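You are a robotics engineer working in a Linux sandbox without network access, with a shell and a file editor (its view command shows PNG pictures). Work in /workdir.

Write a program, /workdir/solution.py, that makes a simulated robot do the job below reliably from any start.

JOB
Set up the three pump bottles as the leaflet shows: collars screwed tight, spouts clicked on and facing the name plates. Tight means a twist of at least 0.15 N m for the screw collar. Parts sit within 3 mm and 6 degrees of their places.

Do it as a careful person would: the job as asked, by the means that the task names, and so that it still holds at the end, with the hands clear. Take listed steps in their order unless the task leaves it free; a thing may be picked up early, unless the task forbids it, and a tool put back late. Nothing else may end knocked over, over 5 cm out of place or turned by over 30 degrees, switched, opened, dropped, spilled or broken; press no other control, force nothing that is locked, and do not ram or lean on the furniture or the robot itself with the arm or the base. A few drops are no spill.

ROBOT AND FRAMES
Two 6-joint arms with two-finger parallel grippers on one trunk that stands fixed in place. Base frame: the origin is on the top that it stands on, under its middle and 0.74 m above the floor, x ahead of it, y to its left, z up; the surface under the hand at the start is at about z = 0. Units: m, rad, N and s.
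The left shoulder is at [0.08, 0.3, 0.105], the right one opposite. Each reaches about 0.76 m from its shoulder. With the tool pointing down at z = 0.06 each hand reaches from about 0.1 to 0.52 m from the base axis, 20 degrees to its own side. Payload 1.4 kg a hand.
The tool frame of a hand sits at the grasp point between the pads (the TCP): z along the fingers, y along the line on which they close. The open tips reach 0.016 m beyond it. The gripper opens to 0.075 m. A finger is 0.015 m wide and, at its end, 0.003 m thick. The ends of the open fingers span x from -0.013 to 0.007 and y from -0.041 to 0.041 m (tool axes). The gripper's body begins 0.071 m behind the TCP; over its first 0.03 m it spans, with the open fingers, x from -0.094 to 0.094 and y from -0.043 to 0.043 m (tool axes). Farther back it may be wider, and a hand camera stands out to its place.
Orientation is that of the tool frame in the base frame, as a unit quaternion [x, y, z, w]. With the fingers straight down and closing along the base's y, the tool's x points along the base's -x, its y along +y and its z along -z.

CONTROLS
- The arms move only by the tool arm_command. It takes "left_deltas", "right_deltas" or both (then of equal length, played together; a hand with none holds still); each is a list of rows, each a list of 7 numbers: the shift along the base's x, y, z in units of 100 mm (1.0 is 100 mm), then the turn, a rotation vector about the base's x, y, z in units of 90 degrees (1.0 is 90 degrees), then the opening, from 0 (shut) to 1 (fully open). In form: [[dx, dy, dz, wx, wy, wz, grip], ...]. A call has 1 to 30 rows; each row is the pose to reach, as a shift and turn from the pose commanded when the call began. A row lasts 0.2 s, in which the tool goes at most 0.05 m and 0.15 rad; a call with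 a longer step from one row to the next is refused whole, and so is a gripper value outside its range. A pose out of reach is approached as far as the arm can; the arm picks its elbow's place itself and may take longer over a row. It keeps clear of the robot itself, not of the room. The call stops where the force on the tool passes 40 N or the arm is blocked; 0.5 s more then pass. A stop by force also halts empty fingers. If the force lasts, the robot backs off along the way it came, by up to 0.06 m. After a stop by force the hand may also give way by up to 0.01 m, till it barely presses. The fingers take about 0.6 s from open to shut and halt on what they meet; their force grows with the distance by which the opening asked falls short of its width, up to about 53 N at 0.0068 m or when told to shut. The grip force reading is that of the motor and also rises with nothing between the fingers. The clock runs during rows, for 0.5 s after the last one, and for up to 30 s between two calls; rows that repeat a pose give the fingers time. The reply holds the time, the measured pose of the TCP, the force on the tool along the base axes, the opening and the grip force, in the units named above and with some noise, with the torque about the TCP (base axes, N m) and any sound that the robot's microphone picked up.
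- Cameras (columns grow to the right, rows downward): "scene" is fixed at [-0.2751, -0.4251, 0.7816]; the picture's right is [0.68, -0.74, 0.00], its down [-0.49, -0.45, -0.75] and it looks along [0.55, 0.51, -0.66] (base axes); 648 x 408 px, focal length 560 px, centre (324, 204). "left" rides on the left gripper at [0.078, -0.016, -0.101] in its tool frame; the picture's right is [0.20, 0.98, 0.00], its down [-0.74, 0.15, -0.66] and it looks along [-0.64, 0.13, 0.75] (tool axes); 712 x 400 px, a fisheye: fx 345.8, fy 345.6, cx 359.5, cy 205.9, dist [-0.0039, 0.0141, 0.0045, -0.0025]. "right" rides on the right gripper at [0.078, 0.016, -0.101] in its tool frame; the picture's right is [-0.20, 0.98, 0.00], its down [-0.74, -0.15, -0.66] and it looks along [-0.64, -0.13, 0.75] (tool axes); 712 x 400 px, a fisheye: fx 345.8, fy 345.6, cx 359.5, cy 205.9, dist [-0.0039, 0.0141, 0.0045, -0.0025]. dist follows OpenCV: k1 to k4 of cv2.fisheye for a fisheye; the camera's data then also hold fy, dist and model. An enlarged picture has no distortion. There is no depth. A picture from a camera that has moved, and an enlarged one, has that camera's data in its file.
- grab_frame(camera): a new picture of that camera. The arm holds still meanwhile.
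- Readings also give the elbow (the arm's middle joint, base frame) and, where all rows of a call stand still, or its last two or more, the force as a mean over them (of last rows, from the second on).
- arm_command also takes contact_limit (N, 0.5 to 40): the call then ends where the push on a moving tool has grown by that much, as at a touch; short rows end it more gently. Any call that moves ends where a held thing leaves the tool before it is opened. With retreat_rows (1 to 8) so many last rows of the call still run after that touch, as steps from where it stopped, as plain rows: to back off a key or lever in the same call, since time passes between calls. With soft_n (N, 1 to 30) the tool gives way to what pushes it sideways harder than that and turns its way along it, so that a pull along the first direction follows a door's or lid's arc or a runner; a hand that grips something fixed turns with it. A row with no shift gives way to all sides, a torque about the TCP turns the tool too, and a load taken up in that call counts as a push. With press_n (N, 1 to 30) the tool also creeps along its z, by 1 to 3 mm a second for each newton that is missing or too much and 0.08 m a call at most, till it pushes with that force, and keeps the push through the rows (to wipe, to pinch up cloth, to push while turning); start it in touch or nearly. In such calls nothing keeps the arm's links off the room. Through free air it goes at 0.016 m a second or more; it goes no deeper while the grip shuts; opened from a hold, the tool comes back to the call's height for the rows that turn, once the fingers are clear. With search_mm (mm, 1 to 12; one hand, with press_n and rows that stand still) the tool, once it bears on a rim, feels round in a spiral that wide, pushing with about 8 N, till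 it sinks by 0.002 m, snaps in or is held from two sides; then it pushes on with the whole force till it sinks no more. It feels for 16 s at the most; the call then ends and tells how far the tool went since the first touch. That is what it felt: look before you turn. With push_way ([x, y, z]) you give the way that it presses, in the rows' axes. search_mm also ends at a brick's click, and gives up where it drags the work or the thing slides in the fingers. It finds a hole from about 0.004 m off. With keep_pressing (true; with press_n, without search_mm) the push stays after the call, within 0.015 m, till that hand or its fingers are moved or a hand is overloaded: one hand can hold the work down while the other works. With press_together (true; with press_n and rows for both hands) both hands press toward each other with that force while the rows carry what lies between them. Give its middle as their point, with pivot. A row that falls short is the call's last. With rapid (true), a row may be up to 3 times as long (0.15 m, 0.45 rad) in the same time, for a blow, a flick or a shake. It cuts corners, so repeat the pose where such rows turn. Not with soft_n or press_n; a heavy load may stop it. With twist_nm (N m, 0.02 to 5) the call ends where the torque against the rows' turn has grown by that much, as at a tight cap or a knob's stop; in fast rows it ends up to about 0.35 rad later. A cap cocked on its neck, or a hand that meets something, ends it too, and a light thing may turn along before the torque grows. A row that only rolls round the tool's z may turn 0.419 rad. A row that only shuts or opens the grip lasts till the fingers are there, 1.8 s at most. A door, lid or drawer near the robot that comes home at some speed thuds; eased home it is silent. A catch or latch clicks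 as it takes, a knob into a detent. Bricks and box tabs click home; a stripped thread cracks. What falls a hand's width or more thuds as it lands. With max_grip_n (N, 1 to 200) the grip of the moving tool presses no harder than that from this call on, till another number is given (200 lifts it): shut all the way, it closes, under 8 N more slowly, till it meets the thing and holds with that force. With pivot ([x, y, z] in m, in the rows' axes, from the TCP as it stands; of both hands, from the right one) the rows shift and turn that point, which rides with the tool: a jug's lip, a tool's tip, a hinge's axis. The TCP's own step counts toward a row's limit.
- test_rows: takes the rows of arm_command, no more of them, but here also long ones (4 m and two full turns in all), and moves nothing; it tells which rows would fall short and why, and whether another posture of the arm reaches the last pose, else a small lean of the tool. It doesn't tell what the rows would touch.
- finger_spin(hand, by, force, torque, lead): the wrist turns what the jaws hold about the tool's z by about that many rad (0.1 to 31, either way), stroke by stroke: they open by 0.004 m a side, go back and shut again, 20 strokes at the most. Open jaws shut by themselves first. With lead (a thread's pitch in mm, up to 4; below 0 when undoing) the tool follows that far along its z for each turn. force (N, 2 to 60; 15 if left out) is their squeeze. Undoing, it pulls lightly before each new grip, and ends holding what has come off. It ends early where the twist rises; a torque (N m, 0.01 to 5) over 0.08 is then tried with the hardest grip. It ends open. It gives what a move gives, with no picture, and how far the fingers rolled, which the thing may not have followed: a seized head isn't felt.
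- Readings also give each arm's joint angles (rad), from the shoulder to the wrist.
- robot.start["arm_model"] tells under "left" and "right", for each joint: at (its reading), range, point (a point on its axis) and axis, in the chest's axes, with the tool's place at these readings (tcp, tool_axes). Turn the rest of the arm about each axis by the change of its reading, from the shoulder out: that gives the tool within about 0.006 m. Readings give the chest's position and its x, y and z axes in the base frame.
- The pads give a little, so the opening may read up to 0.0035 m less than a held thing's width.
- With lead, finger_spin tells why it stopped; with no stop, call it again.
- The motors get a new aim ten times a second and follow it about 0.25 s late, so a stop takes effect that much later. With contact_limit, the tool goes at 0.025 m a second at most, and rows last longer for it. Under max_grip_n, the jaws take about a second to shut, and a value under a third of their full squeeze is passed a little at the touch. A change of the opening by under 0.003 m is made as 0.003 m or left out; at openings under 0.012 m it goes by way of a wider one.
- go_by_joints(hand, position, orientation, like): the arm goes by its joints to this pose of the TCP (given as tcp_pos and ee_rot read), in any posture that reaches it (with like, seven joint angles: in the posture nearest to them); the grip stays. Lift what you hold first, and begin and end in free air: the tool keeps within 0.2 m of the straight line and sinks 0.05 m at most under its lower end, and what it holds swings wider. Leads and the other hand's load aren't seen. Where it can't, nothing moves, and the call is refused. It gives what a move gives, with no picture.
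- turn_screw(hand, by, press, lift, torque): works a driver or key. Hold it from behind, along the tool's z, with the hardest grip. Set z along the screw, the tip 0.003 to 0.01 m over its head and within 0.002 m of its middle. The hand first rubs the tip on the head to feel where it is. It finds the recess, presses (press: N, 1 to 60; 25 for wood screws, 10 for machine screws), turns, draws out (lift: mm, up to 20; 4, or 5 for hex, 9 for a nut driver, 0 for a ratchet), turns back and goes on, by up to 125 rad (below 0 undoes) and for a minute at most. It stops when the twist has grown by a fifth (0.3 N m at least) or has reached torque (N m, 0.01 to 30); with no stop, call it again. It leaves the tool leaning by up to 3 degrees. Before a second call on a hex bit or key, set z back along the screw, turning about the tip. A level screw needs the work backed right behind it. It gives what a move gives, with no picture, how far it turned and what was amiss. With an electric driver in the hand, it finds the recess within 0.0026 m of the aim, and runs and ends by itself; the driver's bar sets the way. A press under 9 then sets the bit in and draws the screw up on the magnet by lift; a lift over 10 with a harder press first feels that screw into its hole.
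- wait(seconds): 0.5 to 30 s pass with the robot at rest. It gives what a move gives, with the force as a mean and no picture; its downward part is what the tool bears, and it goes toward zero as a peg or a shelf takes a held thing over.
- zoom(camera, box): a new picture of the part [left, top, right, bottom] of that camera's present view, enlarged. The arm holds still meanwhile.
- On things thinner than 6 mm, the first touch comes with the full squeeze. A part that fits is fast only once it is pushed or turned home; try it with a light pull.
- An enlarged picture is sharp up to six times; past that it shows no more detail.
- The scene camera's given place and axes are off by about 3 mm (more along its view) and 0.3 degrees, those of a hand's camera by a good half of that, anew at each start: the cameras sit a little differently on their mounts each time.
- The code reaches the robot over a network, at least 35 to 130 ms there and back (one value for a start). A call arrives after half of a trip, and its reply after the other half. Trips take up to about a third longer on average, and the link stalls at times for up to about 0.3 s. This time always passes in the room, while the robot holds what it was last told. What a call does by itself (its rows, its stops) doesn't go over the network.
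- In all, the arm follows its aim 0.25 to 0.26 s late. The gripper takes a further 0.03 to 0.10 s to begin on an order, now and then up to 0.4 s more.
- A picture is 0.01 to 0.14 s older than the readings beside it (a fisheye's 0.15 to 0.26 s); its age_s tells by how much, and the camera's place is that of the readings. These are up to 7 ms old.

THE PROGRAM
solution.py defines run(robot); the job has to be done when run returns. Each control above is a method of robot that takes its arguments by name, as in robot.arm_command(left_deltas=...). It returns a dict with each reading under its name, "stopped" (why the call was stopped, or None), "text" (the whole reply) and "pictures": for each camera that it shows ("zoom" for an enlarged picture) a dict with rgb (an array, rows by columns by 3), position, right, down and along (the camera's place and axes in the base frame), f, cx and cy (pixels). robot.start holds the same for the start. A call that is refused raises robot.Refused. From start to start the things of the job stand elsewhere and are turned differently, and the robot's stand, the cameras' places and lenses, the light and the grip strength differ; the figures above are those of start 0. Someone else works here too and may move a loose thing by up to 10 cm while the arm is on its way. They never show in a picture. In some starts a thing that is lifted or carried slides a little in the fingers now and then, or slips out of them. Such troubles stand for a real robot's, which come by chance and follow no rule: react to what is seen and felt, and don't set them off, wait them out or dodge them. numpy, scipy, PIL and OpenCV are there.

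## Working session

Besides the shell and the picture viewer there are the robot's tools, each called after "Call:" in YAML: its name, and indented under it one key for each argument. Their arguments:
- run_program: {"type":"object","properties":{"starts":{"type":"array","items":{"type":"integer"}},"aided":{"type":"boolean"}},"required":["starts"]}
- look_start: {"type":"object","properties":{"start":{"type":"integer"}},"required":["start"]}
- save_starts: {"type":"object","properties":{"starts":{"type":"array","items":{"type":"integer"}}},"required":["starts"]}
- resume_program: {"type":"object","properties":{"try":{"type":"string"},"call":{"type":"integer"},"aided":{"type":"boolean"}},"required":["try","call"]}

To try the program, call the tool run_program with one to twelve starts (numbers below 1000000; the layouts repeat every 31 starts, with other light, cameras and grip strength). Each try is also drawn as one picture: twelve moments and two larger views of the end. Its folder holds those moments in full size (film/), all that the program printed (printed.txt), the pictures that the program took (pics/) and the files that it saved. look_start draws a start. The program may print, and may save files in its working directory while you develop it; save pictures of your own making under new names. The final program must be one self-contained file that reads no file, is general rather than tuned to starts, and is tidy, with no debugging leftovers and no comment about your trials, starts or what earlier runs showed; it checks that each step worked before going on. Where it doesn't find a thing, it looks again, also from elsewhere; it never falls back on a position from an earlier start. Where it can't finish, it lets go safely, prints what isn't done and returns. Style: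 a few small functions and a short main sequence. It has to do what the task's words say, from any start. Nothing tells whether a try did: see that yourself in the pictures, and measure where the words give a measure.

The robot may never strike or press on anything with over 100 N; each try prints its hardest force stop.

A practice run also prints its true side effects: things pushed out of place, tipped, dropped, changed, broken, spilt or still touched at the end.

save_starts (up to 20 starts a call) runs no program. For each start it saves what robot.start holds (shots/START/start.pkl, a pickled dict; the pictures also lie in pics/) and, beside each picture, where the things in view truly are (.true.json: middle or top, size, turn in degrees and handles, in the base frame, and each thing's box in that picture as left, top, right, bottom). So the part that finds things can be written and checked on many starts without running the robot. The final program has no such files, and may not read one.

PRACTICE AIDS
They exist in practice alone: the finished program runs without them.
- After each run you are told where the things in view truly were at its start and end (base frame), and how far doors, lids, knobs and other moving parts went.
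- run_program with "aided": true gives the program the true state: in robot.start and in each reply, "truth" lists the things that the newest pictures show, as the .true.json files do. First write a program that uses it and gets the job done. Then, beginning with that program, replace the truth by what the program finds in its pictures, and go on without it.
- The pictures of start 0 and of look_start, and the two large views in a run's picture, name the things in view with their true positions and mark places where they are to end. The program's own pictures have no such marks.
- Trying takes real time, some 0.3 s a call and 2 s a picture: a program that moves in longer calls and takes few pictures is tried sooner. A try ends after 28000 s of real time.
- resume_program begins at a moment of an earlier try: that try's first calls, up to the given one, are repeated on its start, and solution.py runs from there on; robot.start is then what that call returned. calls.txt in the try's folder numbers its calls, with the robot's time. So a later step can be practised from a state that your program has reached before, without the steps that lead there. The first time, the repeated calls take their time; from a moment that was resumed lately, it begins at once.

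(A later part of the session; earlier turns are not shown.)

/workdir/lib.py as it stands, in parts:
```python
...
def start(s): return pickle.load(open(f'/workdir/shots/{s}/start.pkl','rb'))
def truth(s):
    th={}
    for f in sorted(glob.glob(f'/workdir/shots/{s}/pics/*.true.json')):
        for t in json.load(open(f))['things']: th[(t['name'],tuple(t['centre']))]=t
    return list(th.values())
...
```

```bash
cd /workdir && cat src/f_world*
```

```text
# ---------------------------------------------------------------- what is where

TINTS = {'blue': (-.25, .27), 'cream': (.08, -.16), 'red': (.65, -.15)}
ON_TABLE, LOOSE, SURPRISE = doubt(8, .05, .05, 5), doubt(3, 1, .3, 4), doubt(4, 4, .8, .8)


class Trouble(Exception):
    """A step did not work."""


class World:
    def __init__(self, robot):
        self.robot, self.belief, self.rng = robot, Belief(), np.random.default_rng(0)
        self.arms = [Arm(self.belief, robot.start, name) for name in ('left', 'right')]
        self.scene = Frame(self.belief, None, camera_pose(robot.start['pictures']['scene']), doubt(3, 5, .3, .3))
        self.lenses = {name: Picture(data) for name, data in robot.start['pictures'].items()}
        self.tray, self.rack, self.leaflet = self.things = [
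            Thing(self.belief, name, shape) for name, shape in (('tray', TRAY), ('rack', RACK), ('leaflet', LEAFLET))]
        self.bottles, self.pumps, self.collars, self.spouts, self.plates = kinds = [
            [Thing(self.belief, name, shape) for _ in POCKETS] for name, shape in
            (('bottle', BOTTLE), ('pump', PUMP), ('collar', COLLAR), ('spout', SPOUT), ('name plate', PLATE))]
        self.things += sum(kinds, [])
        for x, pump, plate in zip((-.062, 0, .062), self.pumps, self.plates):
            pump.put(self.rack, at(x, .0424, .010), doubt(.7, .3, .5, 0))
            plate.put(self.rack, at(x, -.0297, .008), doubt(.6, .3, 1.5, 1))

    def known(self):
        return [thing for thing in self.things if thing.known()]

    def lost(self):
        return [thing for thing in self.things if thing.rest is None]

    def solids(self, *without):
        solids = POLE + [solid for thing in self.known() if thing not in without for solid in thing.solids()]
        return solids + [(self.tray.pose() @ place, size) for place, size in NEIGHBOURS * self.tray.known()]

    def region(self):
        """Low and high corner of the table's part where the things of the job may be."""
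        return TABLE + self.tray.pose()[:2, 3] if self.tray.known() else np.array([[.05, -.55], [.55, .45]])

    def shoot(self, arm=None, point=None, radius=.05):
        """A picture from an arm's camera or the scene's, enlarged around a point if one is given."""
        name, camera = (arm.name, arm.camera) if arm else ('scene', self.scene)
        lens = self.lenses[name]
        if point is None:
            data = self.robot.grab_frame(camera=name)['pictures'][name]
        else:
            spot = apply(inv(camera.pose()), point[None])
            half = np.clip(radius * lens.f / norm(spot), 60 if arm else 34, 195) * np.array([1 if arm else 1.588, 1])
            centre = lens.project(spot)[0].clip(half, lens.size - half)
            data = self.robot.zoom(camera=name, box=np.r_[centre - half, centre + half].tolist())['pictures']['zoom']
        picture = Picture(data)
        aim = inv((arm.read_pose if arm else np.eye(4)) @ camera.rest) @ camera_pose(data)
        picture.arm, picture.pose = arm, lambda X=None: camera.pose(X) @ aim
        self.block_view(picture)
        table = apply(inv(picture.pose()), lattice(self.region(), .015))
        table = table[picture.sees(table)]
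        if point is None and len(table) > 300:
            lens.white = np.median(picture.tints(table), 0)
        picture.white = lens.white
        return picture

    def block_view(self, picture, thing=None):
        balls = np.vstack([arm.balls(arm.q, arm.width) for arm in self.arms if thing not in arm.fingers])
        picture.block(inv(picture.pose()), self.solids(thing), balls)

    def measure(self, picture, thing, slack=np.zeros(6)):
        """Fit the thing and take that in if it agrees.  True, False, or None where too little of it shows."""
        if not picture.inside(apply(thing.seen_from(picture)(), thing.shape.edges[::7, :3])).any():
            return None
        T, J = self.belief.linear(thing.seen_from(picture))
        self.block_view(picture, thing)
        fit = picture.fit(partial(picture.visible, thing.shape), T, J @ self.belief.P @ J.T + np.diag(slack ** 2))
        self.note(picture, thing, T, J, slack, fit)
        if fit is None or fit.agreement < (.65 if slack.any() else .5):
            return False if fit and fit.shown > .4 else None
        thing.loosen(slack)
        self.belief.fuse(J, fit.H, fit.b)
        if fit.shown > .4 and np.any(picture.white) and thing.shape in (BOTTLE, PLATE):
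            thing.tints.append(np.median(picture.tints(apply(thing.seen_from(picture)(), thing.shape.balls[:, :3])), 0))
        return True

    def align(self, picture):
        """Find a hand camera's pose from all things at once, which is safer than from any one."""
        arm, anchor, edges = picture.arm, self.tray.pose(), []
        for thing in self.known():
            if thing is not arm.held:
                self.block_view(picture, thing)
                seen, place = picture.visible(thing.shape, thing.seen_from(picture)(), 100)[0], inv(anchor) @ thing.pose()
                edges.append(np.c_[apply(place, seen[:, :3]), seen[:, 3:6] @ place[:3, :3].T])
        edges = np.vstack(edges)
        T, J = self.belief.linear(self.tray.seen_from(picture))
        S, slack = J @ self.belief.P @ J.T, J[:, arm.wobble] * SURPRISE
        fit = picture.fit(lambda T: (edges[picture.inside(apply(T, edges[:, :3]))], 1), T, S + slack @ slack.T)
        self.note(picture, self.tray, T, J, SURPRISE, fit)
        if fit and fit.agreement > .55:
            if fit.twist @ np.linalg.solve(np.eye(6) + fit.H @ S, fit.H @ fit.twist) > 30:
                self.belief.fade(arm.wobble, 1, SURPRISE)
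            self.belief.fuse(J, fit.H, fit.b)

    def note(self, *a):
        pass

    def look(self, arm=None, point=None, radius=.05):
        """Refine everything from a new picture, which keeps for each thing whether it was there."""
        picture = self.shoot(arm, point, radius)
        if arm and point is None and self.tray.known():
            self.align(picture)
        things = (arm.fingers if arm else []) + [thing for thing in self.known() if thing is not self.leaflet]
        picture.found = {thing: self.measure(picture, thing) for thing in things}
        return picture

    def candidates(self, picture, shape, region):
        """Free places where the picture shows the shape, as (agreement, pose), best first."""
        self.block_view(picture)
        view, ranked = inv(picture.pose()), []
        for T in picture.scan(shape, view, region):
            fit = picture.fit(partial(picture.visible, shape), view @ T, np.diag(LOOSE ** 2))
            if fit and fit.shown > .4 and (shape is LEAFLET or gaps(placed(T, shape.balls), self.solids()).min() > -.008):
                ranked.append((fit.agreement, T @ moved(fit.twist * [1, 1, 0, 0, 0, 1])))
        return sorted(ranked, key=lambda candidate: -candidate[0])

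    def identify(self, arm, point):
        """Take an enlarged picture of the place and see which of the lost parts is there."""
        picture, best = self.shoot(arm, point, .06), (.7, None, None)
        for thing in {thing.shape: thing for thing in self.lost() if isinstance(thing.shape, Part)}.values():
            for agreement, T in self.candidates(picture, thing.shape, point[:2] + [[-.02], [.02]])[:1]:
                best = (agreement, T, thing) if agreement > best[0] else best
        if best[2]:
            best[2].put(None, best[1], ON_TABLE)
            self.measure(picture, best[2])

    def discover(self, picture):
        """Search the picture for all that is lost."""
        for shape in TRAY, RACK, LEAFLET, BOTTLE, COLLAR, SPOUT:
            if not any(thing.shape is shape for thing in self.lost()) or not (shape is TRAY or self.tray.known()):
                continue
            region = self.tray.pose()[:2, 3] + [[.12, -.15], [.26, .15]] if shape is LEAFLET else self.region()
            for agreement, T in self.candidates(picture, shape, region):
                wanted = [thing for thing in self.lost() if thing.shape is shape]
                if not wanted or agreement < .5:
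                    break
                if not isinstance(shape, Part):
                    wanted[0].put(None, T, ON_TABLE)
                    self.measure(picture, wanted[0])
                elif gaps(placed(T, shape.balls), self.solids()).min() > -.008:
                    self.identify(picture.arm, apply(T, shape.middle[None])[0])

    def covered(self, picture, points):
        """Where a small part would have shown whole in the picture."""
        self.block_view(picture)
        view = inv(picture.pose())
        near = norm(apply(view, points), axis=1) < 2 * picture.pose()[2, 3]
        return near & np.all([picture.sees(apply(view, points + .012 * side)) for side in FACES[:16:4]], 0)

    @staticmethod
    def by_colour(things):
        """The three things in the order of the pockets."""
        return min(itertools.permutations(things), key=lambda order: sum(
            norm(np.median(thing.tints, 0) - TINTS[colour]) ** 2 for colour, thing in zip(POCKETS, order) if thing.tints))
```

```bash
cd /workdir && cat src/g_motion* src/h_task*
```

```text
# ---------------------------------------------------------------- moving without touching

PARKED = np.array([-1, -.3, 1.7, 1.2, np.pi / 2, 0])
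BACK = .055


class Mover(World):
    def take_in(self, reply):
        self.reply = reply
        for arm in self.arms:
            arm.read(reply)

    def jump(self, arm, q):
        """Go by the joints, which also makes the commanded pose known."""
        T = arm.fk(q)
        orientation = Rotation.from_matrix(T[:3, :3]).as_quat().tolist()
        self.take_in(self.robot.go_by_joints(hand=arm.name, position=T[:3, 3].tolist(), orientation=orientation))
        arm.command = q

    def unfold(self):
        """Both hands rise out of their start, open, and go out of the way."""
        rows = np.c_[np.linspace(.125, 1, 8)[:, None] ** [1, 1, 1, 1, 2, 1] * [0, 0, 1.3, 0, -.4, 0], np.ones(8)].tolist()
        self.take_in(self.robot.arm_command(left_deltas=rows, right_deltas=rows))
        for arm in self.arms:
            self.jump(arm, PARKED)

    def send(self, arm, commands, **options):
        """Play joint commands, one to a row."""
        for part in np.array_split(commands, (len(commands) + 23) // 24):
            start, T = arm.fk(arm.command), arm.fk(part)
            turns = twist(T @ inv(start))[:, 3:] / (90 * DEG)
            rows = np.c_[(T - start)[:, :3, 3] * 10, turns, np.full(len(part), arm.opening / OPEN)].tolist()
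            self.take_in(self.robot.arm_command(**{arm.name + '_deltas': rows}, **options))
            arm.command = part[-1]
            if self.reply['stopped']:
                reason = self.reply['stopped']
                self.jump(arm, arm.q)
                raise Trouble(reason)

    def drive(self, arm, path, speed=.85, free=True, rest=3):
        """Make the readings follow a closely spaced path.  In free air, learn the friction from it.

        Pictures are older than their readings, so the last rows let the arm come to rest."""
        lags, strides = arm.lags(path), arm.strides(path)
        count = int(strides.sum() / speed) + 3
        pace = np.cumsum(np.minimum(np.arange(count) + 1, count - np.arange(count)).clip(0, 3))
        commands = np.vstack([arm.command, resampled(path + lags, strides, pace / pace[-1]).clip(*arm.range.T)])
        for _ in range(4):
            long = np.flatnonzero(arm.strides(commands) > .98)
            commands = np.insert(commands, long + 1, (commands[long] + commands[long + 1]) / 2, 0)
        self.send(arm, np.vstack([commands[1:]] + [commands[-1]] * rest))
        for joint, lag in enumerate(arm.command - arm.q):
            steady = path[np.flatnonzero(np.r_[True, lags[1:, joint] != lags[-1, joint]])[-1]:, joint]
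            if free and np.ptp(steady) > .8 * DEG and abs(lag - lags[-1, joint]) < FRICTION[joint]:
                arm.lead[int(steady[-1] > steady[0]), joint] = lag

    def glide(self, arm, *poses, speed=.4, free=True):
        """Bring the tool truly along straight lines through the poses, the first of which is near."""
        tools = line(poses)
        path = arm.joints_for(tools)
        if arm.margin(path).min() < 0:
            raise Trouble('out of reach')
        path = arm.joints_for(tools, arm.lags(np.vstack([np.linspace(arm.q, path[0], 8), path]))[8:])
        self.drive(arm, np.vstack([np.linspace(arm.q, path[0], 8), path]), speed, free)

    def run_in(self, arm, *poses, speed=.12, free=True):
        """Glide with a run-up in every joint, so that their friction is the same each time."""
        first, second = arm.joints_for(np.array(poses[:2]))
        run_up = first - np.sign(second - first + .12 * DEG) * DEG
        self.drive(arm, np.vstack([np.linspace(arm.q, first, 8), np.linspace(first, run_up, 8)]), .4, False, 0)
        self.glide(arm, *poses, speed=speed, free=free)

    def grip(self, arm, opening, force=60):
        arm.opening = opening
        self.send(arm, arm.command[None], max_grip_n=force)

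    def obstacles(self, arm, *without):
        other = self.arms[arm is self.arms[0]]
        limbs = other.balls(other.q, other.width)[:40]
        return self.solids(arm.held, *without) + [(pose(ball[:3]), ball[[3, 3, 3, 3]]) for ball in limbs]

    @staticmethod
    def crowding(arm, q, width, solids, room, load=()):
        """For each posture, how far things intrude on the room wanted around the arm, and the least gap."""
        balls = arm.balls(q, width, load)
        own, moving = balls[..., None, :7:2, :], balls[..., 5:, :]
        gap = np.minimum(gaps(moving, solids), moving[..., 2] - moving[..., 3])
        to_own = norm(moving[..., 12:, None, :3] - own[..., :3], axis=-1) - own[..., 3]
        gap[..., 12:] = np.minimum(gap[..., 12:], to_own.min(-1) - moving[..., 12:, 3] - .01)
        size = moving[..., 3].clip(0, .02)
        return (np.maximum(1 - gap / (room + size), 0) ** 2).sum(-1), (gap - .2 * size).min(-1)

    def travel(self, arm, goal):
        """Go to a posture by the best of many routes, with the other arm parked."""
        other = self.arms[arm is self.arms[0]]
        if goal is not PARKED and norm(other.q - PARKED) > .2:
            self.travel(other, PARKED)
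        load = [placed(arm.held.seen_from(arm)(), arm.held.shape.balls)] if arm.held else []
        solids, best = self.obstacles(arm), (np.inf, 0, None)
        lifts = np.array(list(itertools.product([0, .12, .3, .55], repeat=2)))[..., None] * [0, -1, 0, 0, 0, 0]
        for spread in 0, .15, .3, .3, .5, .5:
            vias = (np.array([arm.q, goal]) + lifts + self.rng.normal(0, spread, lifts.shape)).clip(*(arm.range + [.03, -.03]).T)
            routes = [np.array([arm.q, *pair, goal]) for pair in vias]
            lengths = np.array([norm(np.diff(route, axis=0) * [1.5, 1.5, 1.5, 1, 1, .7], axis=1) for route in routes])
            paths = np.array([resampled(*both, np.linspace(0, 1, 91)) for both in zip(routes, lengths)])
            crowd, gap = self.crowding(arm, paths[:, 2::3], max(arm.width, arm.opening), solids, .018, load)
            costs = lengths.sum(1) * (1 + 2 * crowd.mean(1)) + 1000 * np.maximum(.003 - gap.min(1), 0)
            best = min(best, *zip(costs, gap.min(1), paths), key=lambda route: route[0])
            if best[1] > .003:
                break
        if best[1] < -.004:
            raise Trouble('no clear way')
        self.drive(arm, best[2])

    def view(self, arms, points):
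        """Send one of the arms to where its camera sees the points best, and return that arm."""
        options = []
        for arm in arms:
            reach, swing, height, roll, tilt = self.rng.uniform([.1, -2, .16, -1.5, -.3], [.5, 2, .3, 1.5, .7], (3000, 5)).T
            q = arm.ik(at(*arm.points[0, :2], yaw=swing) @ at(reach, 0, height) @ pointing(roll, tilt))
            q, lens = q[arm.margin(q) > .1], self.lenses[arm.name]
            views = inv(arm.true_links(q, 0)[-1] @ arm.camera.rest)
            spots = apply(views, thinned(points, 200))
            worth = np.minimum(1, .35 / norm(spots, axis=-1)) ** 2 * (abs(lens.project(spots) - [356, 160]) < [290, 130]).all(-1)
            ranked = np.argsort(-worth.sum(1))[:120]
            ranked = ranked[self.crowding(arm, q[ranked], OPEN, self.obstacles(arm), .02)[1] > .04]
            for k in ranked[:30]:
                lens.block(views[k], self.solids(), arm.balls(q[k], OPEN))
                options.append(((worth[k] * lens.sees(spots[k])).sum(), arm, q[k]))
        _, arm, q = max(options, key=lambda option: option[0])
        arm.opening = OPEN
        self.travel(arm, q)
        return arm

    def ease(self, arm, thing, tools, rise):
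        """The cost of gripping or releasing the thing at each tool pose; infinite where the arm can't."""
        stops = [tools @ at(z=-BACK), tools @ at(z=-BACK / 3), tools, raised(tools, rise / 2), raised(tools, rise)]
        q = arm.joints_for(np.stack(stops, -3))
        margin, costs = arm.margin(q).min(-1), np.full(tools.shape[:-2], np.inf)
        good = margin > 3 * DEG
        if good.any():
            crowd, gap = self.crowding(arm, q[good], thing.shape.gape, self.obstacles(arm, thing), .006)
            tilt, reach = np.arccos(-tools[good, 2, 2].clip(-1, 1)), norm(tools[good, :2, 3] - arm.points[0, :2], axis=-1)
            costs[good] = np.where(gap.min(-1) > 0, .3 * crowd.sum(-1) + 2 * tilt ** 2 + 4 * reach ** 2
                                   + 2 * np.maximum(1 - margin[good] / .25, 0) ** 2, np.inf)
        return costs


# ---------------------------------------------------------------- handling parts

class Seat(collections.namedtuple('Seat', 'parent rest entry')):
    """Where a part belongs on its parent, and the height over that at which it begins to go in."""

    def pose(self, height=0):
        return raised(self.parent.pose() @ self.rest if self.parent else self.rest, height)


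class Worker(Mover):
    def survey(self):
        """Find everything, and let each arm learn its errors from views of the tray."""
        self.unfold()
        self.discover(self.shoot())
        for arm in self.arms:
            for thing in self.tray, self.rack:
                if thing.known():
                    self.view([arm], thing.halo())
                    self.look(arm)
        self.search()

    def search(self):
        """Look for what is lost, from ever new places."""
        unseen = []
        for _ in range(12):
            if not self.lost():
                return
            if len(unseen) < 8:
                unseen = lattice(self.region(), .015, .01)
                bases = [(at(*arm.points[0]), np.array([.04, .04, .1, .04])) for arm in self.arms]
                unseen = unseen[gaps(np.c_[unseen, unseen[:, 2]], self.solids() + bases) > .005]
                picture = self.look()
            else:
                picture = self.look(self.view(self.arms, unseen))
            self.discover(picture)
            unseen = unseen[~self.covered(picture, unseen)]
        if self.lost():
            raise Trouble(f'found no {self.lost()[0].name}')

    def costs(self, thing, T, rise):
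        """The cost of each arm's grasps of the thing if it stood at T."""
        return np.array([self.ease(arm, thing, T @ thing.shape.grasps, rise) for arm in self.arms])

    def plan(self, thing, seat):
        """The best arm and grasp that take the thing to the seat, and the cost."""
        there = self.costs(thing, seat.pose(), seat.entry + .015)
        total = self.costs(thing, thing.pose(), self.rise(thing)) + (there.min(-1, keepdims=True) if thing.shape.symmetric else there)
        total += .5 * np.array([norm(arm.q - PARKED) < .2 for arm in self.arms])[:, None, None]
        k, *grasp = np.unravel_index(total.argmin(), total.shape)
        return self.arms[k], thing.shape.grasps[tuple(grasp)], total.min()

    @staticmethod
    def rise(thing):
        return .1 if thing.shape is PUMP else .035

    def inspect(self, arm, thing):
        """Measure the thing with the arm's camera; it is lost if it isn't there."""
        picture = self.look(arm)
        if not picture.found[thing] and not self.measure(picture, thing, doubt(8, 1, 1, 10)):
            thing.rest = thing.parent = None
            raise Trouble(f'the {thing.name} is not where it was')

    def pick(self, arm, thing, grasp):
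        shape = thing.shape
        arm.opening = shape.gape
        self.travel(arm, arm.joints_for(thing.pose() @ grasp @ at(z=-BACK)))
        self.inspect(arm, thing)
        self.look(arm, thing.middle(), .07)
        tool = thing.pose() @ grasp
        self.glide(arm, tool @ at(z=-BACK), tool, speed=.25)
        self.inspect(arm, thing)
        self.say('off', twist(inv(thing.pose() @ grasp) @ arm.pose()))
        self.grip(arm, 0, shape.force)
        if abs(arm.width - shape.width + .001) > .004:
            raise Trouble(f'no hold on the {thing.name}')
        self.hold(arm, thing, grasp)
        self.look(arm, thing.middle(), .06)
        self.say('in hand', twist(grasp @ thing.seen_from(arm)()))
        self.glide(arm, arm.pose(), raised(arm.pose(), self.rise(thing)), speed=.3)

    def hold(self, arm, thing, grasp):
        """The thing now rides with the hand, which has centred and squared it."""
        arm.held, shape = thing, thing.shape
        thing.attach(arm, doubt(1, .5, 1, 2))
        square = shape.centre @ at(yaw=np.arctan2(-grasp[0, 1], grasp[1, 1]))
        flat = shape in (BOTTLE, PLATE)
        self.belief.pin(lambda X: inv(square) @ grasp @ thing.seen_from(arm)(X) @ square,
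                        np.array([1, .2 * MM, 1, .4 * DEG, 1, .5 * DEG if flat else 1]))

    def check_hold(self, arm):
        """Measure how the held thing sits in the fingers."""
        thing = arm.held
        thing.loosen(doubt(.15, .15, .3, .2))
        picture = self.look(arm, thing.middle(), .07)
        if not picture.found[thing] and not self.measure(picture, thing, doubt(4, 4, 8, 5)):
            raise Trouble(f'the {thing.name} has slipped')

    def aim(self, arm, seat, height):
        """The tool pose that holds the thing at that height over its seat."""
        return seat.pose(height) @ inv(arm.held.seen_from(arm)())

    def error(self, arm, seat, height):
        return twist(inv(seat.pose(height)) @ arm.held.pose())

    def carry(self, arm, seat):
        """Take the held thing over its seat, turned as suits the arm best.  Returns the seat so turned."""
        thing = arm.held
        self.check_hold(arm)
        costs = self.ease(arm, thing, seat.pose() @ thing.shape.turns @ inv(thing.seen_from(arm)()), seat.entry + .015)
        if np.isinf(costs.min()):
            raise Trouble('out of reach')
        seat = seat._replace(rest=seat.rest @ thing.shape.turns[costs.argmin()])
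        self.travel(arm, arm.joints_for(self.aim(arm, seat, seat.entry + .015)))
        self.look(arm)
        self.check_hold(arm)
        return seat

    def enter(self, arm, seat, depth):
        """Rehearse the way down to just over the seat's rim, then go that deep past it."""
        for _ in range(5):
            self.run_in(arm, *(self.aim(arm, seat, seat.entry + h) for h in (.01, .003)))
            self.check_hold(arm)
            self.look(None, arm.held.pose()[:3, 3], .07)
            self.say('rehearsed', self.error(arm, seat, seat.entry + .003))
            self.run_in(arm, *(self.aim(arm, seat, seat.entry + h) for h in (.01, -depth)), free=False)
            self.say('entered', self.error(arm, seat, seat.entry - depth))
            self.check_hold(arm)
            self.say('seen', self.error(arm, seat, seat.entry - depth))
            if self.error(arm, seat, seat.entry - depth)[2] < depth / 2:
                return
        raise Trouble(f'the {arm.held.name} does not go in')

    def release(self, arm, seat, sigma):
        thing, arm.held = arm.held, None
        self.grip(arm, thing.shape.gape - .004)
        thing.put(seat.parent, seat.rest, sigma)
        self.glide(arm, arm.pose(), arm.pose() @ at(z=-BACK))
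        self.look(arm)
```

```bash
cd /workdir && cat dev.py tail.py x1.py x2.py lib.py t_fake.py
```

```text
# ---- dev harness
import pickle, time, traceback, os, faulthandler, sys
T_BEGIN = time.time()
def watchdog(seconds=150):
    sys.stdout.flush(); faulthandler.dump_traceback_later(seconds, exit=True, file=sys.__stderr__)
    if time.time() - T_BEGIN > 3600: raise SystemExit('dev time limit')
np.set_printoptions(precision=2, suppress=True, linewidth=200)
U6 = np.array([MM] * 3 + [DEG] * 3)
class Spy:
    first = True
    def __init__(s, robot): s.r, s.start, s.Refused, s.n, s.truth, s.t = robot, robot.start, robot.Refused, 0, [], 0
    def __getattr__(s, name):
        def call(**k):
            watchdog(1500 if s.first else 300); s.first = False; s.n += 1; r = getattr(s.r, name)(**k); watchdog(); s.t = r.get('time', s.t)
            if r.get('pictures') and 'truth' in r: s.truth = r['truth']
            extra = [l for l in r['text'].split('\n') if not l.startswith(('time', 'left_', 'right_', 'chest', 'left joints allow', 'right joints allow'))]
            if extra and name not in ('zoom', 'grab_frame'): print(f'   [{s.n} {name}]', ' | '.join(extra)[:400])
            return r
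        return call
class Dev(Worker):
    notes = []
    def say(s, *a):
        print(f'{s.robot.n:4d} {s.robot.t:6.1f}', *[x / U6 if isinstance(x, np.ndarray) and x.shape == (6,) else x for x in a])
    def note(s, picture, thing, T, J, slack, fit):
        if fit: s.notes.append((thing, fit, slack.any()))
    def look(s, arm=None, point=None, radius=.05):
        s.notes.clear(); T0 = arm.pose() if arm else None
        p = super().look(arm, point, radius)
        print(f'{s.robot.n:4d}   look', arm.name[0] if arm else 's', 'w' if point is None else 'z', (twist(inv(T0) @ arm.pose()) / U6).round(1) if arm else '',
              ' '.join(f"{t.name[:2]}{f.agreement*100:.0f}{'' if p.found.get(t) else '?' if p.found.get(t) is None else '!'}" for t, f, _ in s.notes))
        s.overlay(p); return p
    def overlay(s, p):
        I = p.data['rgb'][..., ::-1].copy()
        for th in (p.arm.fingers if p.arm else []) + s.known():
            T = inv(p.pose()) @ th.pose()
            if not p.inside(apply(T, th.shape.edges[::7, :3])).any(): continue
            s.block_view(p, th); E, _ = p.visible(th.shape, T, 150)
            for u in (p.outline(E, T)[0] if len(E) else []): cv2.circle(I, tuple(int(x) for x in (u * 8).round()), 6, (0, 255, 0), -1, cv2.LINE_AA, 3)
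        cv2.imwrite(f'o{s.robot.n:04d}.jpg', I)
    def identify(s, arm, point):
        n = len(s.lost()); before = s.lost(); super().identify(arm, point)
        s.say('identify', (point / MM).round(), [t.name for t in before if t.rest is not None])
    def plan(s, thing, seat):
        t = time.process_time(); r = super().plan(thing, seat); g = r[1]
        s.say('plan', thing.name, (thing.pose()[:3, 3] / MM).round(), r[0].name, 'tilt', round(np.arctan2(-g[2, 0], -g[2, 2]) / DEG), 'cost', round(r[2], 2), f'{time.process_time()-t:.1f}s'); return r
    def compare(s, names=''):
        for t in s.robot.truth:
            c = np.array(t['centre'])
            th = min(s.known(), key=lambda th: norm(th.pose()[:2, 3] - c[:2]) + .05 * (th.name.split()[-1] not in t['name']))
            if th.name.split()[-1] in t['name'] and names in t['name']: print('      true', t['name'], (c / MM).round(), t['foot_top_z'], 'yaw', t['yaw'], 'tilt', t['tilt'], '| est', twist(th.pose()) / U6)
    def save(s, name):
        r, s.robot = s.robot, None; frames = [None] + s.things + s.arms
        st = dict(start=r.start, x=s.belief.x, P=s.belief.P, white={k: l.white for k, l in s.lenses.items()},
                  things=[(next(i for i, f in enumerate(frames) if f is t.parent), t.rest, t.tints) for t in s.things],
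                  arms=[(a.q, a.command, a.lead, a.opening, a.width, a.read_pose, next(i for i, f in enumerate(frames) if f is a.held), [f.rest for f in a.fingers]) for a in s.arms])
        s.robot = r; pickle.dump(st, open(f'ck_{name}.pkl', 'wb')); s.say('CHECKPOINT', name)
    @classmethod
    def load(cls, robot, path, n=0):
        st = pickle.load(open(path, 'rb')); spy = Spy(robot); spy.start = st['start']; spy.n = n; s = cls(spy); frames = [None] + s.things + s.arms
        s.belief.x, s.belief.P = st['x'], st['P']
        for k, w in st['white'].items(): s.lenses[k].white = w
        for t, (i, rest, tints) in zip(s.things, st['things']): t.parent, t.rest, t.tints = frames[i], rest, tints
        for a, (a.q, a.command, a.lead, a.opening, a.width, a.read_pose, i, fr) in zip(s.arms, st['arms']):
            a.held = frames[i]
            for f, r in zip(a.fingers, fr): f.rest = r
        return s
_run = run
def run(robot):
    watchdog()
    try: _run(robot)
    finally: faulthandler.cancel_dump_traceback_later()
def run(robot):
    w = Dev(Spy(robot))
    try:
        w.survey(); w.look(); w.compare(); w.save('survey')
        print([np.round(np.median(b.tints, 0), 2) for b in w.bottles], [np.round(np.median(b.tints, 0), 2) if b.tints else None for b in w.plates])
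        for y, b in zip(POCKETS.values(), w.by_colour(w.bottles)):
            seat = Seat(w.tray, at(.014, y * MM, .003), .0307)
            arm, grasp, cost = w.plan(b, seat)
            w.pick(arm, b, grasp); seat = w.carry(arm, seat); w.enter(arm, seat, .008)
            w.glide(arm, arm.pose(), w.aim(arm, seat, -.003), speed=.2, free=False); w.say('down', w.error(arm, seat, 0))
            w.release(arm, seat, doubt(1, 2, .2, 1.5)); w.say('sits', twist(inv(seat.pose()) @ b.pose())); w.compare('bottle')
        w.save('bottles')
        b, p = w.by_colour(w.bottles)[0], w.pumps[0]
        seat = Seat(b, at(z=.016), .088)
        arm, grasp, cost = w.plan(p, seat)
        w.pick(arm, p, grasp); seat = w.carry(arm, seat); w.look(None, p.pose()[:3, 3] + [0, 0, .06], .07); w.save('pump')
    except Exception:
        traceback.print_exc(file=__import__('sys').stdout)
WOBBLE = doubt(1.5, 1.5, .4, .4)
def sample(w, arm, count):
    pts = np.vstack([thinned(t.halo(), 60 if t in (w.tray, w.rack) else 10) for t in w.known() if t is not w.leaflet]); out = []
    for _ in range(3000):
        reach, swing, height, roll, tilt = w.rng.uniform([.15, -1.5, .05, -2, -.5], [.55, 1.5, .25, 2, 1.1])
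        if len(out) % 2: tilt = abs(tilt) / 2
        q = arm.ik(at(*arm.points[0, :2], yaw=swing) @ at(reach, 0, height) @ pointing(roll, tilt))
        if arm.margin(q) < .08 or w.crowding(arm, q, OPEN, w.obstacles(arm), .02)[1] < .025: continue
        lens = w.lenses[arm.name]; V = inv(arm.true_links(q, 0)[-1] @ arm.camera.rest); lens.block(V, w.solids(), arm.balls(q, OPEN))
        P = apply(V, pts)
        if (lens.sees(P) & (norm(P, axis=1) < .45)).sum() >= 45: out.append(q)
        if len(out) == count: break
    return out
def run(robot):
    w = Dev(Spy(robot)); D = []; truth = None
    try:
        w.survey(); w.look(); truth = w.robot.truth; w.compare()
        for arm in w.arms:
            for n, q in enumerate(sample(w, arm, 30)):
                w.travel(arm, q)
                for k in range(2 if n % 3 == 0 else 1):
                    if k: w.drive(arm, np.linspace(arm.q, arm.q - np.sign(arm.command - arm.q) * 1.5 * DEG * w.rng.choice([1, 1, -1], 6), 10), .3)
                    w.belief.fade(arm.wobble, 1, WOBBLE / 2); w.look(arm)
                    T, J = w.belief.linear(arm.camera.seen_from(w.tray))
                    D.append(dict(arm=arm.name, q=arm.q, command=arm.command, T=T, S=J @ w.belief.P @ J.T, n=w.robot.n, reply={k: v for k, v in w.reply.items() if k.startswith(arm.name)}))
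        w.travel(arm, PARKED); w.look(); w.compare()
    except Exception:
        traceback.print_exc(file=sys.stdout)
    pickle.dump(dict(D=D, start=robot.start, truth=truth, things=[(t.name, t.pose()) for t in w.known()], cam=[(a.camera.rest, a.camera.seen_from(a)()) for a in w.arms]), open('cal.pkl', 'wb'))
import pickle,sys,time,json,glob,os
from mont import mont
PARTS=os.environ.get('PARTS','a_geometry b_shapes c_belief d_vision e_arm f_world g_motion h_task').split()
for n in PARTS: exec(compile(open(f'/workdir/src/{n}.py').read(),f'/workdir/src/{n}.py','exec'))
np.set_printoptions(precision=2,suppress=True,linewidth=170)
def start(s): return pickle.load(open(f'/workdir/shots/{s}/start.pkl','rb'))
def truth(s):
    th={}
    for f in sorted(glob.glob(f'/workdir/shots/{s}/pics/*.true.json')):
        for t in json.load(open(f))['things']: th[(t['name'],tuple(t['centre']))]=t
    return list(th.values())
def dots(I,uv,col=(0,255,0),scale=1):
    for u in (uv+.5)*scale-.5: cv2.circle(I,tuple(int(x) for x in (u*8).round().clip(-1e5,1e5)),7,col,-1,cv2.LINE_AA,3)
# offline: fake robot with ideal motion, truth-filled world; tests planner only
from lib import *
class Fake:
    Refused=RuntimeError
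    def __init__(s,st): s.start=st; s.t=0; s.T={h:pose(st[h+'_tcp_pos'],Rotation.from_quat(st[h+'_ee_rot']).as_rotvec()) for h in('left','right')}; s.w={'left':.075,'right':.075}
    def rep(s):
        r={'stopped':None,'text':''}
        for h,T in s.T.items(): r.update({h+'_tcp_pos':T[:3,3],h+'_ee_rot':Rotation.from_matrix(T[:3,:3]).as_quat(),h+'_grip_width':s.w[h]})
        return r
    def go_by_joints(s,hand,position,orientation): s.T[hand]=pose(position,Rotation.from_quat(orientation).as_rotvec()); return s.rep()
    def arm_command(s,**k):
        for h in s.T:
            rows=k.get(h+'_deltas')
            if rows is None: continue
            T0=prev=s.T[h]; s.t+=.2*len(rows)+.5
            for r in np.array(rows):
                T=pose(turn=r[3:6]*np.pi/2)@T0; T[:3,3]=T0[:3,3]+r[:3]/10; d=twist(inv(prev)@T); prev=T
                assert norm(d[:3])<=.05 and norm(d[3:])<=.15,d
            s.T[h]=T; s.w[h]=r[6]*.075
        return s.rep()
def world(s,cls=None):
    st=start(s); W=(cls or Worker)(Fake(st)); W.identify=lambda *a:0
    W.robot.grab_frame=lambda camera:{'pictures':st['pictures']}
    f=f'/tmp/fix{s}.pkl'
    if not os.path.exists(f):
        p=W.shoot(); res=[]
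        for th in W.things[:3]:
            reg=W.tray.pose()[:2,3]+[[.12,-.15],[.26,.15]] if th is W.leaflet else W.region()
            c=W.candidates(p,th.shape,reg); print(s,th.name,[(round(a,2),(T[:2,3]/MM).round()) for a,T in c[:2]])
            th.put(None,c[0][1] if c else None,ON_TABLE); res.append(th.rest)
        pickle.dump(res,open(f,'wb'))
    for th,T in zip(W.things,pickle.load(open(f,'rb'))): th.put(None,T,ON_TABLE)
    tr=truth(s); pu=sorted([t['centre'] for t in tr if t['name']=='white pump'])
    if len(pu)==3:
        pu=np.array(pu); yaw=np.arctan2(*(pu[2]-pu[0])[1::-1]); W.rack.put(None,at(*pu[1,:2],0,yaw)@at(0,-.0424),ON_TABLE)
    for key,ths in(('bottle',W.bottles),('collar',W.collars),('spout',W.spouts)):
        for th,t in zip(ths,[t for t in tr if key in t['name']]):
            T=at(*t['centre'][:2],0,(t['yaw']-90)*DEG); th.put(None,T@at(-.0145) if key=='spout' else T,ON_TABLE)
            if key=='bottle': th.tints=[TINTS[t['name'].split()[0]]]
    return W
if __name__=='__main__':
  for s in map(int,sys.argv[1:]):
    W=world(s); W.unfold(); t0=time.time()
    for a in W.arms: W.view([a],apply(W.tray.pose(),TRAY.edges[:,:3]))
    out=[]
    B=W.by_colour(W.bottles); ys=[y*MM for y in POCKETS.values()]
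    jobs=[(b,Seat(W.tray,at(.014,y,.003),.0307)) for b,y in zip(B,ys)]+[(p,Seat(b,at(z=.016),.088)) for p,b in zip(W.pumps,B)]+[(p,Seat(b,at(z=.093),.047)) for p,b in zip(W.collars,B)]+[(p,Seat(W.tray,at(.014,y,.133,np.pi),.01)) for p,y in zip(W.spouts,ys)]+[(p,Seat(W.tray,at(-.037,y,.022),.012)) for p,y in zip(W.plates,[ys[1],ys[0],ys[2]])]
    for th,seat in jobs:
        if th.known():
            a,g,c=W.plan(th,seat); out.append(f"{th.name[0]}{a.name[0].upper()}{round(np.arctan2(-g[2,0],-g[2,2])/DEG)}:{c:.1f}")
        th.put(seat.parent,seat.rest,LOOSE)
    print(s,*out,f'{time.time()-t0:.0f}s')
```

View /workdir/start0/pics/000_scene.png

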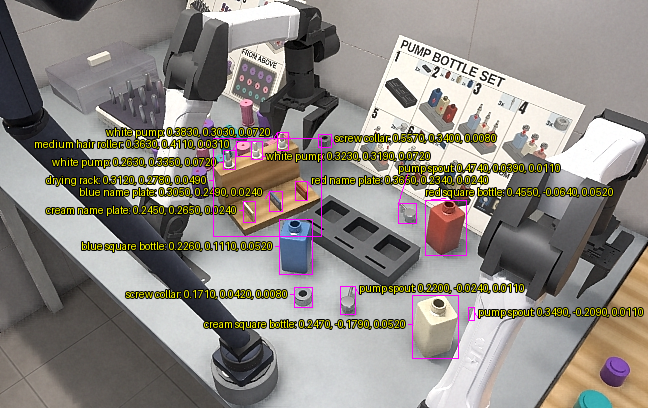

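```bash
cd /workdir && ls runs/007_start7 runs/007_start7/film runs/007_start7/pics | head -150 && tail -60 runs/007_start7/printed.txt && ls shots && cat mont.py
```

```text
runs/007_start7:
o0015.jpg
o0017.jpg
o0020.jpg
o0022.jpg
o0023.jpg
pics
printed.txt
solution.py

runs/007_start7/pics:
000_left.json
000_left.png
000_right.json
000_right.png
000_scene.json
000_scene.png
005_scene.json
005_scene.png
006_zoom.json
006_zoom.png
008_zoom.json
008_zoom.png
009_zoom.json
009_zoom.png
010_zoom.json
010_zoom.png
012_zoom.json
012_zoom.png
013_zoom.json
013_zoom.png
014_zoom.json
014_zoom.png
015_zoom.json
015_zoom.png
017_zoom.json
017_zoom.png
020_left.json
020_left.png
022_left.json
022_left.png
026_right.json
026_right.png
029_right.json
029_right.png
030_scene.json
030_scene.png
   5    5.3 identify [ 289. -330.   60.] ['bottle']
   6    5.3 identify [449. -22.  60.] ['bottle']
   7    5.3 identify [ 174. -174.   60.] ['bottle']
   8    5.3 identify [128. -12.  10.] ['collar']
   9    5.3 identify [124.  65.  10.] ['collar']
  10    5.3 identify [ 343. -223.   10.] ['spout']
  11    5.3 identify [484. 120.  10.] ['collar']
  12    5.3 identify [220. -85.  16.] ['spout']
  13    5.3 identify [143. 178.  16.] ['spout']
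  15   look l w [ 9.2 20.9  3.7 -1.2  4.8  2.5] tr79 fi86 fi98 tr99 ra98 bo85 bo62 co89 sp69 sp81 na79 na96 na96
  17   look l w [ 1.8 -2.9 -0.6  0.  -0.6 -0.1] tr79 fi73 fi91 tr90 ra95 bo90 bo85 bo84 pu93 pu86 pu33? co89 co98 sp73 sp22! na79 na92 na74
  20   look r w [ 0.6 -9.2  3.   3.4  1.5 -1.8] tr80 fi95 fi90 tr97 ra88 bo95 bo92 pu97 pu96 pu19? co27? sp90 sp100 sp84 na96 na74 na41?
  22   look r w [ 3.  -1.5 -2.2  0.7  0.6  1.1] tr86 fi73 fi89 tr100 ra97 bo91 pu60 pu93 pu89 co82 sp85 na87 na96 na83
  23   look s w  tr99 ra92 bo92 bo74 pu92 pu86 pu91 co99 co100 sp88 sp98 na75 na96
      true blue square bottle [ 175. -174.   52.] [0.0, 0.104] yaw 12.0 tilt 0 | est [ 172.29 -172.07   -0.01   -0.02    0.     11.31]
      true white pump [420. 214.  72.] [0.01, 0.134] yaw 93.0 tilt 0 | est [417.06 215.84  10.02   0.08   0.04   2.72]
      true blue name plate [361. 139.  24.] [0.008, 0.04] yaw -87.0 tilt 0 | est [358.29 140.93   7.68   0.09   0.36   2.72]
      true cream square bottle [451. -23.  52.] [0.0, 0.104] yaw 163.0 tilt 0 | est [448.1  -21.3    0.01  -0.03   0.    71.68]
      true white pump [358. 211.  72.] [0.01, 0.134] yaw 93.0 tilt 0 | est [355.19 213.05  10.06   0.04  -0.05   2.72]
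      true cream name plate [299. 136.  24.] [0.008, 0.04] yaw -87.0 tilt 0 | est [296.59 137.56   7.95  -0.27  -0.4    2.27]
      true red square bottle [ 289. -330.   52.] [0.0, 0.104] yaw 94.0 tilt 0 | est [ 285.96 -328.13   -0.01   -0.01   -0.01    4.  ]
      true white pump [296. 208.  72.] [0.01, 0.134] yaw 93.0 tilt 0 | est [293.4  210.16  10.11   0.01  -0.1    2.72]
      true red name plate [423. 142.  24.] [0.008, 0.04] yaw -87.0 tilt 0 | est [420.25 143.69   7.89  -0.42   0.36   2.7 ]
      true screw collar [131. -15.   8.] [0.0, 0.017] yaw 103.0 tilt 0 | est [127.59 -12.67  -0.01   0.     0.     0.75]
      true pump spout [158. 184.  11.] [0.0, 0.023] yaw 120.0 tilt 0 | est [142.52 178.99   0.02  -0.    -0.    30.19]
      true screw collar [127.  62.   8.] [0.0, 0.017] yaw -85.0 tilt 0 | est [123.57  64.41   0.    -0.     0.    -0.39]
      true pump spout [235. -80.  11.] [0.0, 0.023] yaw 124.0 tilt 0 | est [220.25 -85.48   0.    -0.     0.    33.52]
      true screw collar [487. 118.   8.] [0.0, 0.017] yaw -75.0 tilt 0 | est [483.29 120.04   0.     0.     0.     0.57]
      true pump spout [ 352. -238.   11.] [0.0, 0.023] yaw 23.0 tilt 0 | est [ 343.52 -222.96    0.01   -0.     -0.    -66.67]
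0
1
10
11
12
13
14
15
16
17
18
19
2
3
4
5
6
7
8
9
import sys, cv2, numpy as np
def mont(files,out,cols=2,scale=1.0,label=True):
    ims=[cv2.imread(f) if isinstance(f,str) else f for f in files]
    ims=[cv2.resize(i,None,fx=scale,fy=scale,interpolation=cv2.INTER_AREA if scale<1 else cv2.INTER_CUBIC) for i in ims]
    h=max(i.shape[0] for i in ims); w=max(i.shape[1] for i in ims)
    rows=(len(ims)+cols-1)//cols
    M=np.zeros((rows*h,cols*w,3),np.uint8)
    for k,i in enumerate(ims):
        i=i.copy()
        if label and isinstance(files[k],str): cv2.putText(i,'/'.join(files[k].split('/')[-3:]).replace('/pics','').replace('.png',''),(3,14),0,0.45,(0,255,255),1)
        M[k//cols*h:k//cols*h+i.shape[0],k%cols*w:k%cols*w+i.shape[1]]=i
    cv2.imwrite(out,M)
if __name__=='__main__':
    mont(sys.argv[4:],sys.argv[1],int(sys.argv[2]),float(sys.argv[3]))ls: cannot access 'runs/007_start7/film': No such file or directory
```

```bash
cd /workdir && python3 -c "
from lib import *
for s in range(20):
    st=start(s); p=st['pictures']['scene']; tr=truth(s)
    t=[x for x in tr if 'caddy' in x['name']]
    print(s,np.array(p['position']),np.array(p['along']),round(p['f']),[ (x['centre']) for x in t], [x['centre'] for x in tr if 'rack' in x['name']][:1])
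"; python3 mont.py /tmp/a.png 2 1 runs/009_start2/pics/000_scene.png runs/009_start2/pics/005_scene.png runs/009_start13/pics/000_scene.png runs/009_start13/pics/005_scene.png; ls runs/009_start2/pics | head -20
```

```text
0 [-0.28 -0.43  0.78] [ 0.55  0.51 -0.66] 560 [] [[0.312, 0.278, 0.049]]
1 [-0.36 -0.6   0.64] [ 0.62  0.62 -0.48] 560 [] []
2 [-0.49 -0.83  0.82] [ 0.6   0.61 -0.52] 560 [] []
3 [-0.04  0.45  0.83] [ 0.28 -0.57 -0.77] 488 [] []
4 [ 0.13 -0.07  1.03] [ 0.05  0.05 -1.  ] 386 [] []
5 [ 0.1  -0.06  1.07] [ 0.11 -0.   -0.99] 446 [] []
6 [ 0.1  -0.49  0.82] [ 0.14  0.58 -0.8 ] 559 [] [[0.333, 0.294, 0.049]]
7 [-0.13  0.02  0.97] [ 0.42 -0.11 -0.9 ] 522 [] []
8 [-0.06 -0.49  0.8 ] [ 0.37  0.55 -0.75] 560 [] [[0.421, 0.267, 0.049]]
9 [-0.05 -0.7   1.11] [ 0.2   0.57 -0.8 ] 560 [] [[0.325, 0.239, 0.049]]
10 [0.01 0.15 1.1 ] [ 0.26 -0.2  -0.94] 560 [] []
11 [-0.08  0.39  0.91] [ 0.33 -0.48 -0.82] 505 [] []
12 [ 0.09 -0.03  1.02] [ 0.13 -0.04 -0.99] 364 [] []
13 [-0.01 -0.1   1.12] [ 0.26 -0.14 -0.96] 463 [] []
14 [-0.42 -0.99  1.21] [ 0.4   0.65 -0.65] 560 [] [[0.35, 0.297, 0.049]]
15 [-0.19 -0.39  0.81] [ 0.43  0.51 -0.75] 560 [] [[0.354, 0.278, 0.049]]
16 [-0.02 -0.41  0.87] [ 0.33  0.42 -0.84] 472 [] [[0.396, 0.297, 0.049]]
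17 [-0.21 -0.37  0.83] [ 0.46  0.49 -0.74] 560 [] [[0.405, 0.285, 0.049]]
18 [-0.06 -0.41  0.88] [ 0.28  0.44 -0.85] 510 [] []
19 [-0.08 -0.46  0.92] [ 0.35  0.43 -0.83] 502 [] []
000_left.json
000_left.png
000_right.json
000_right.png
000_scene.json
000_scene.png
005_scene.json
005_scene.png
006_zoom.json
006_zoom.png
008_zoom.json
008_zoom.png
009_zoom.json
009_zoom.png
010_zoom.json
010_zoom.png
011_zoom.json
011_zoom.png
012_zoom.json
012_zoom.png
```

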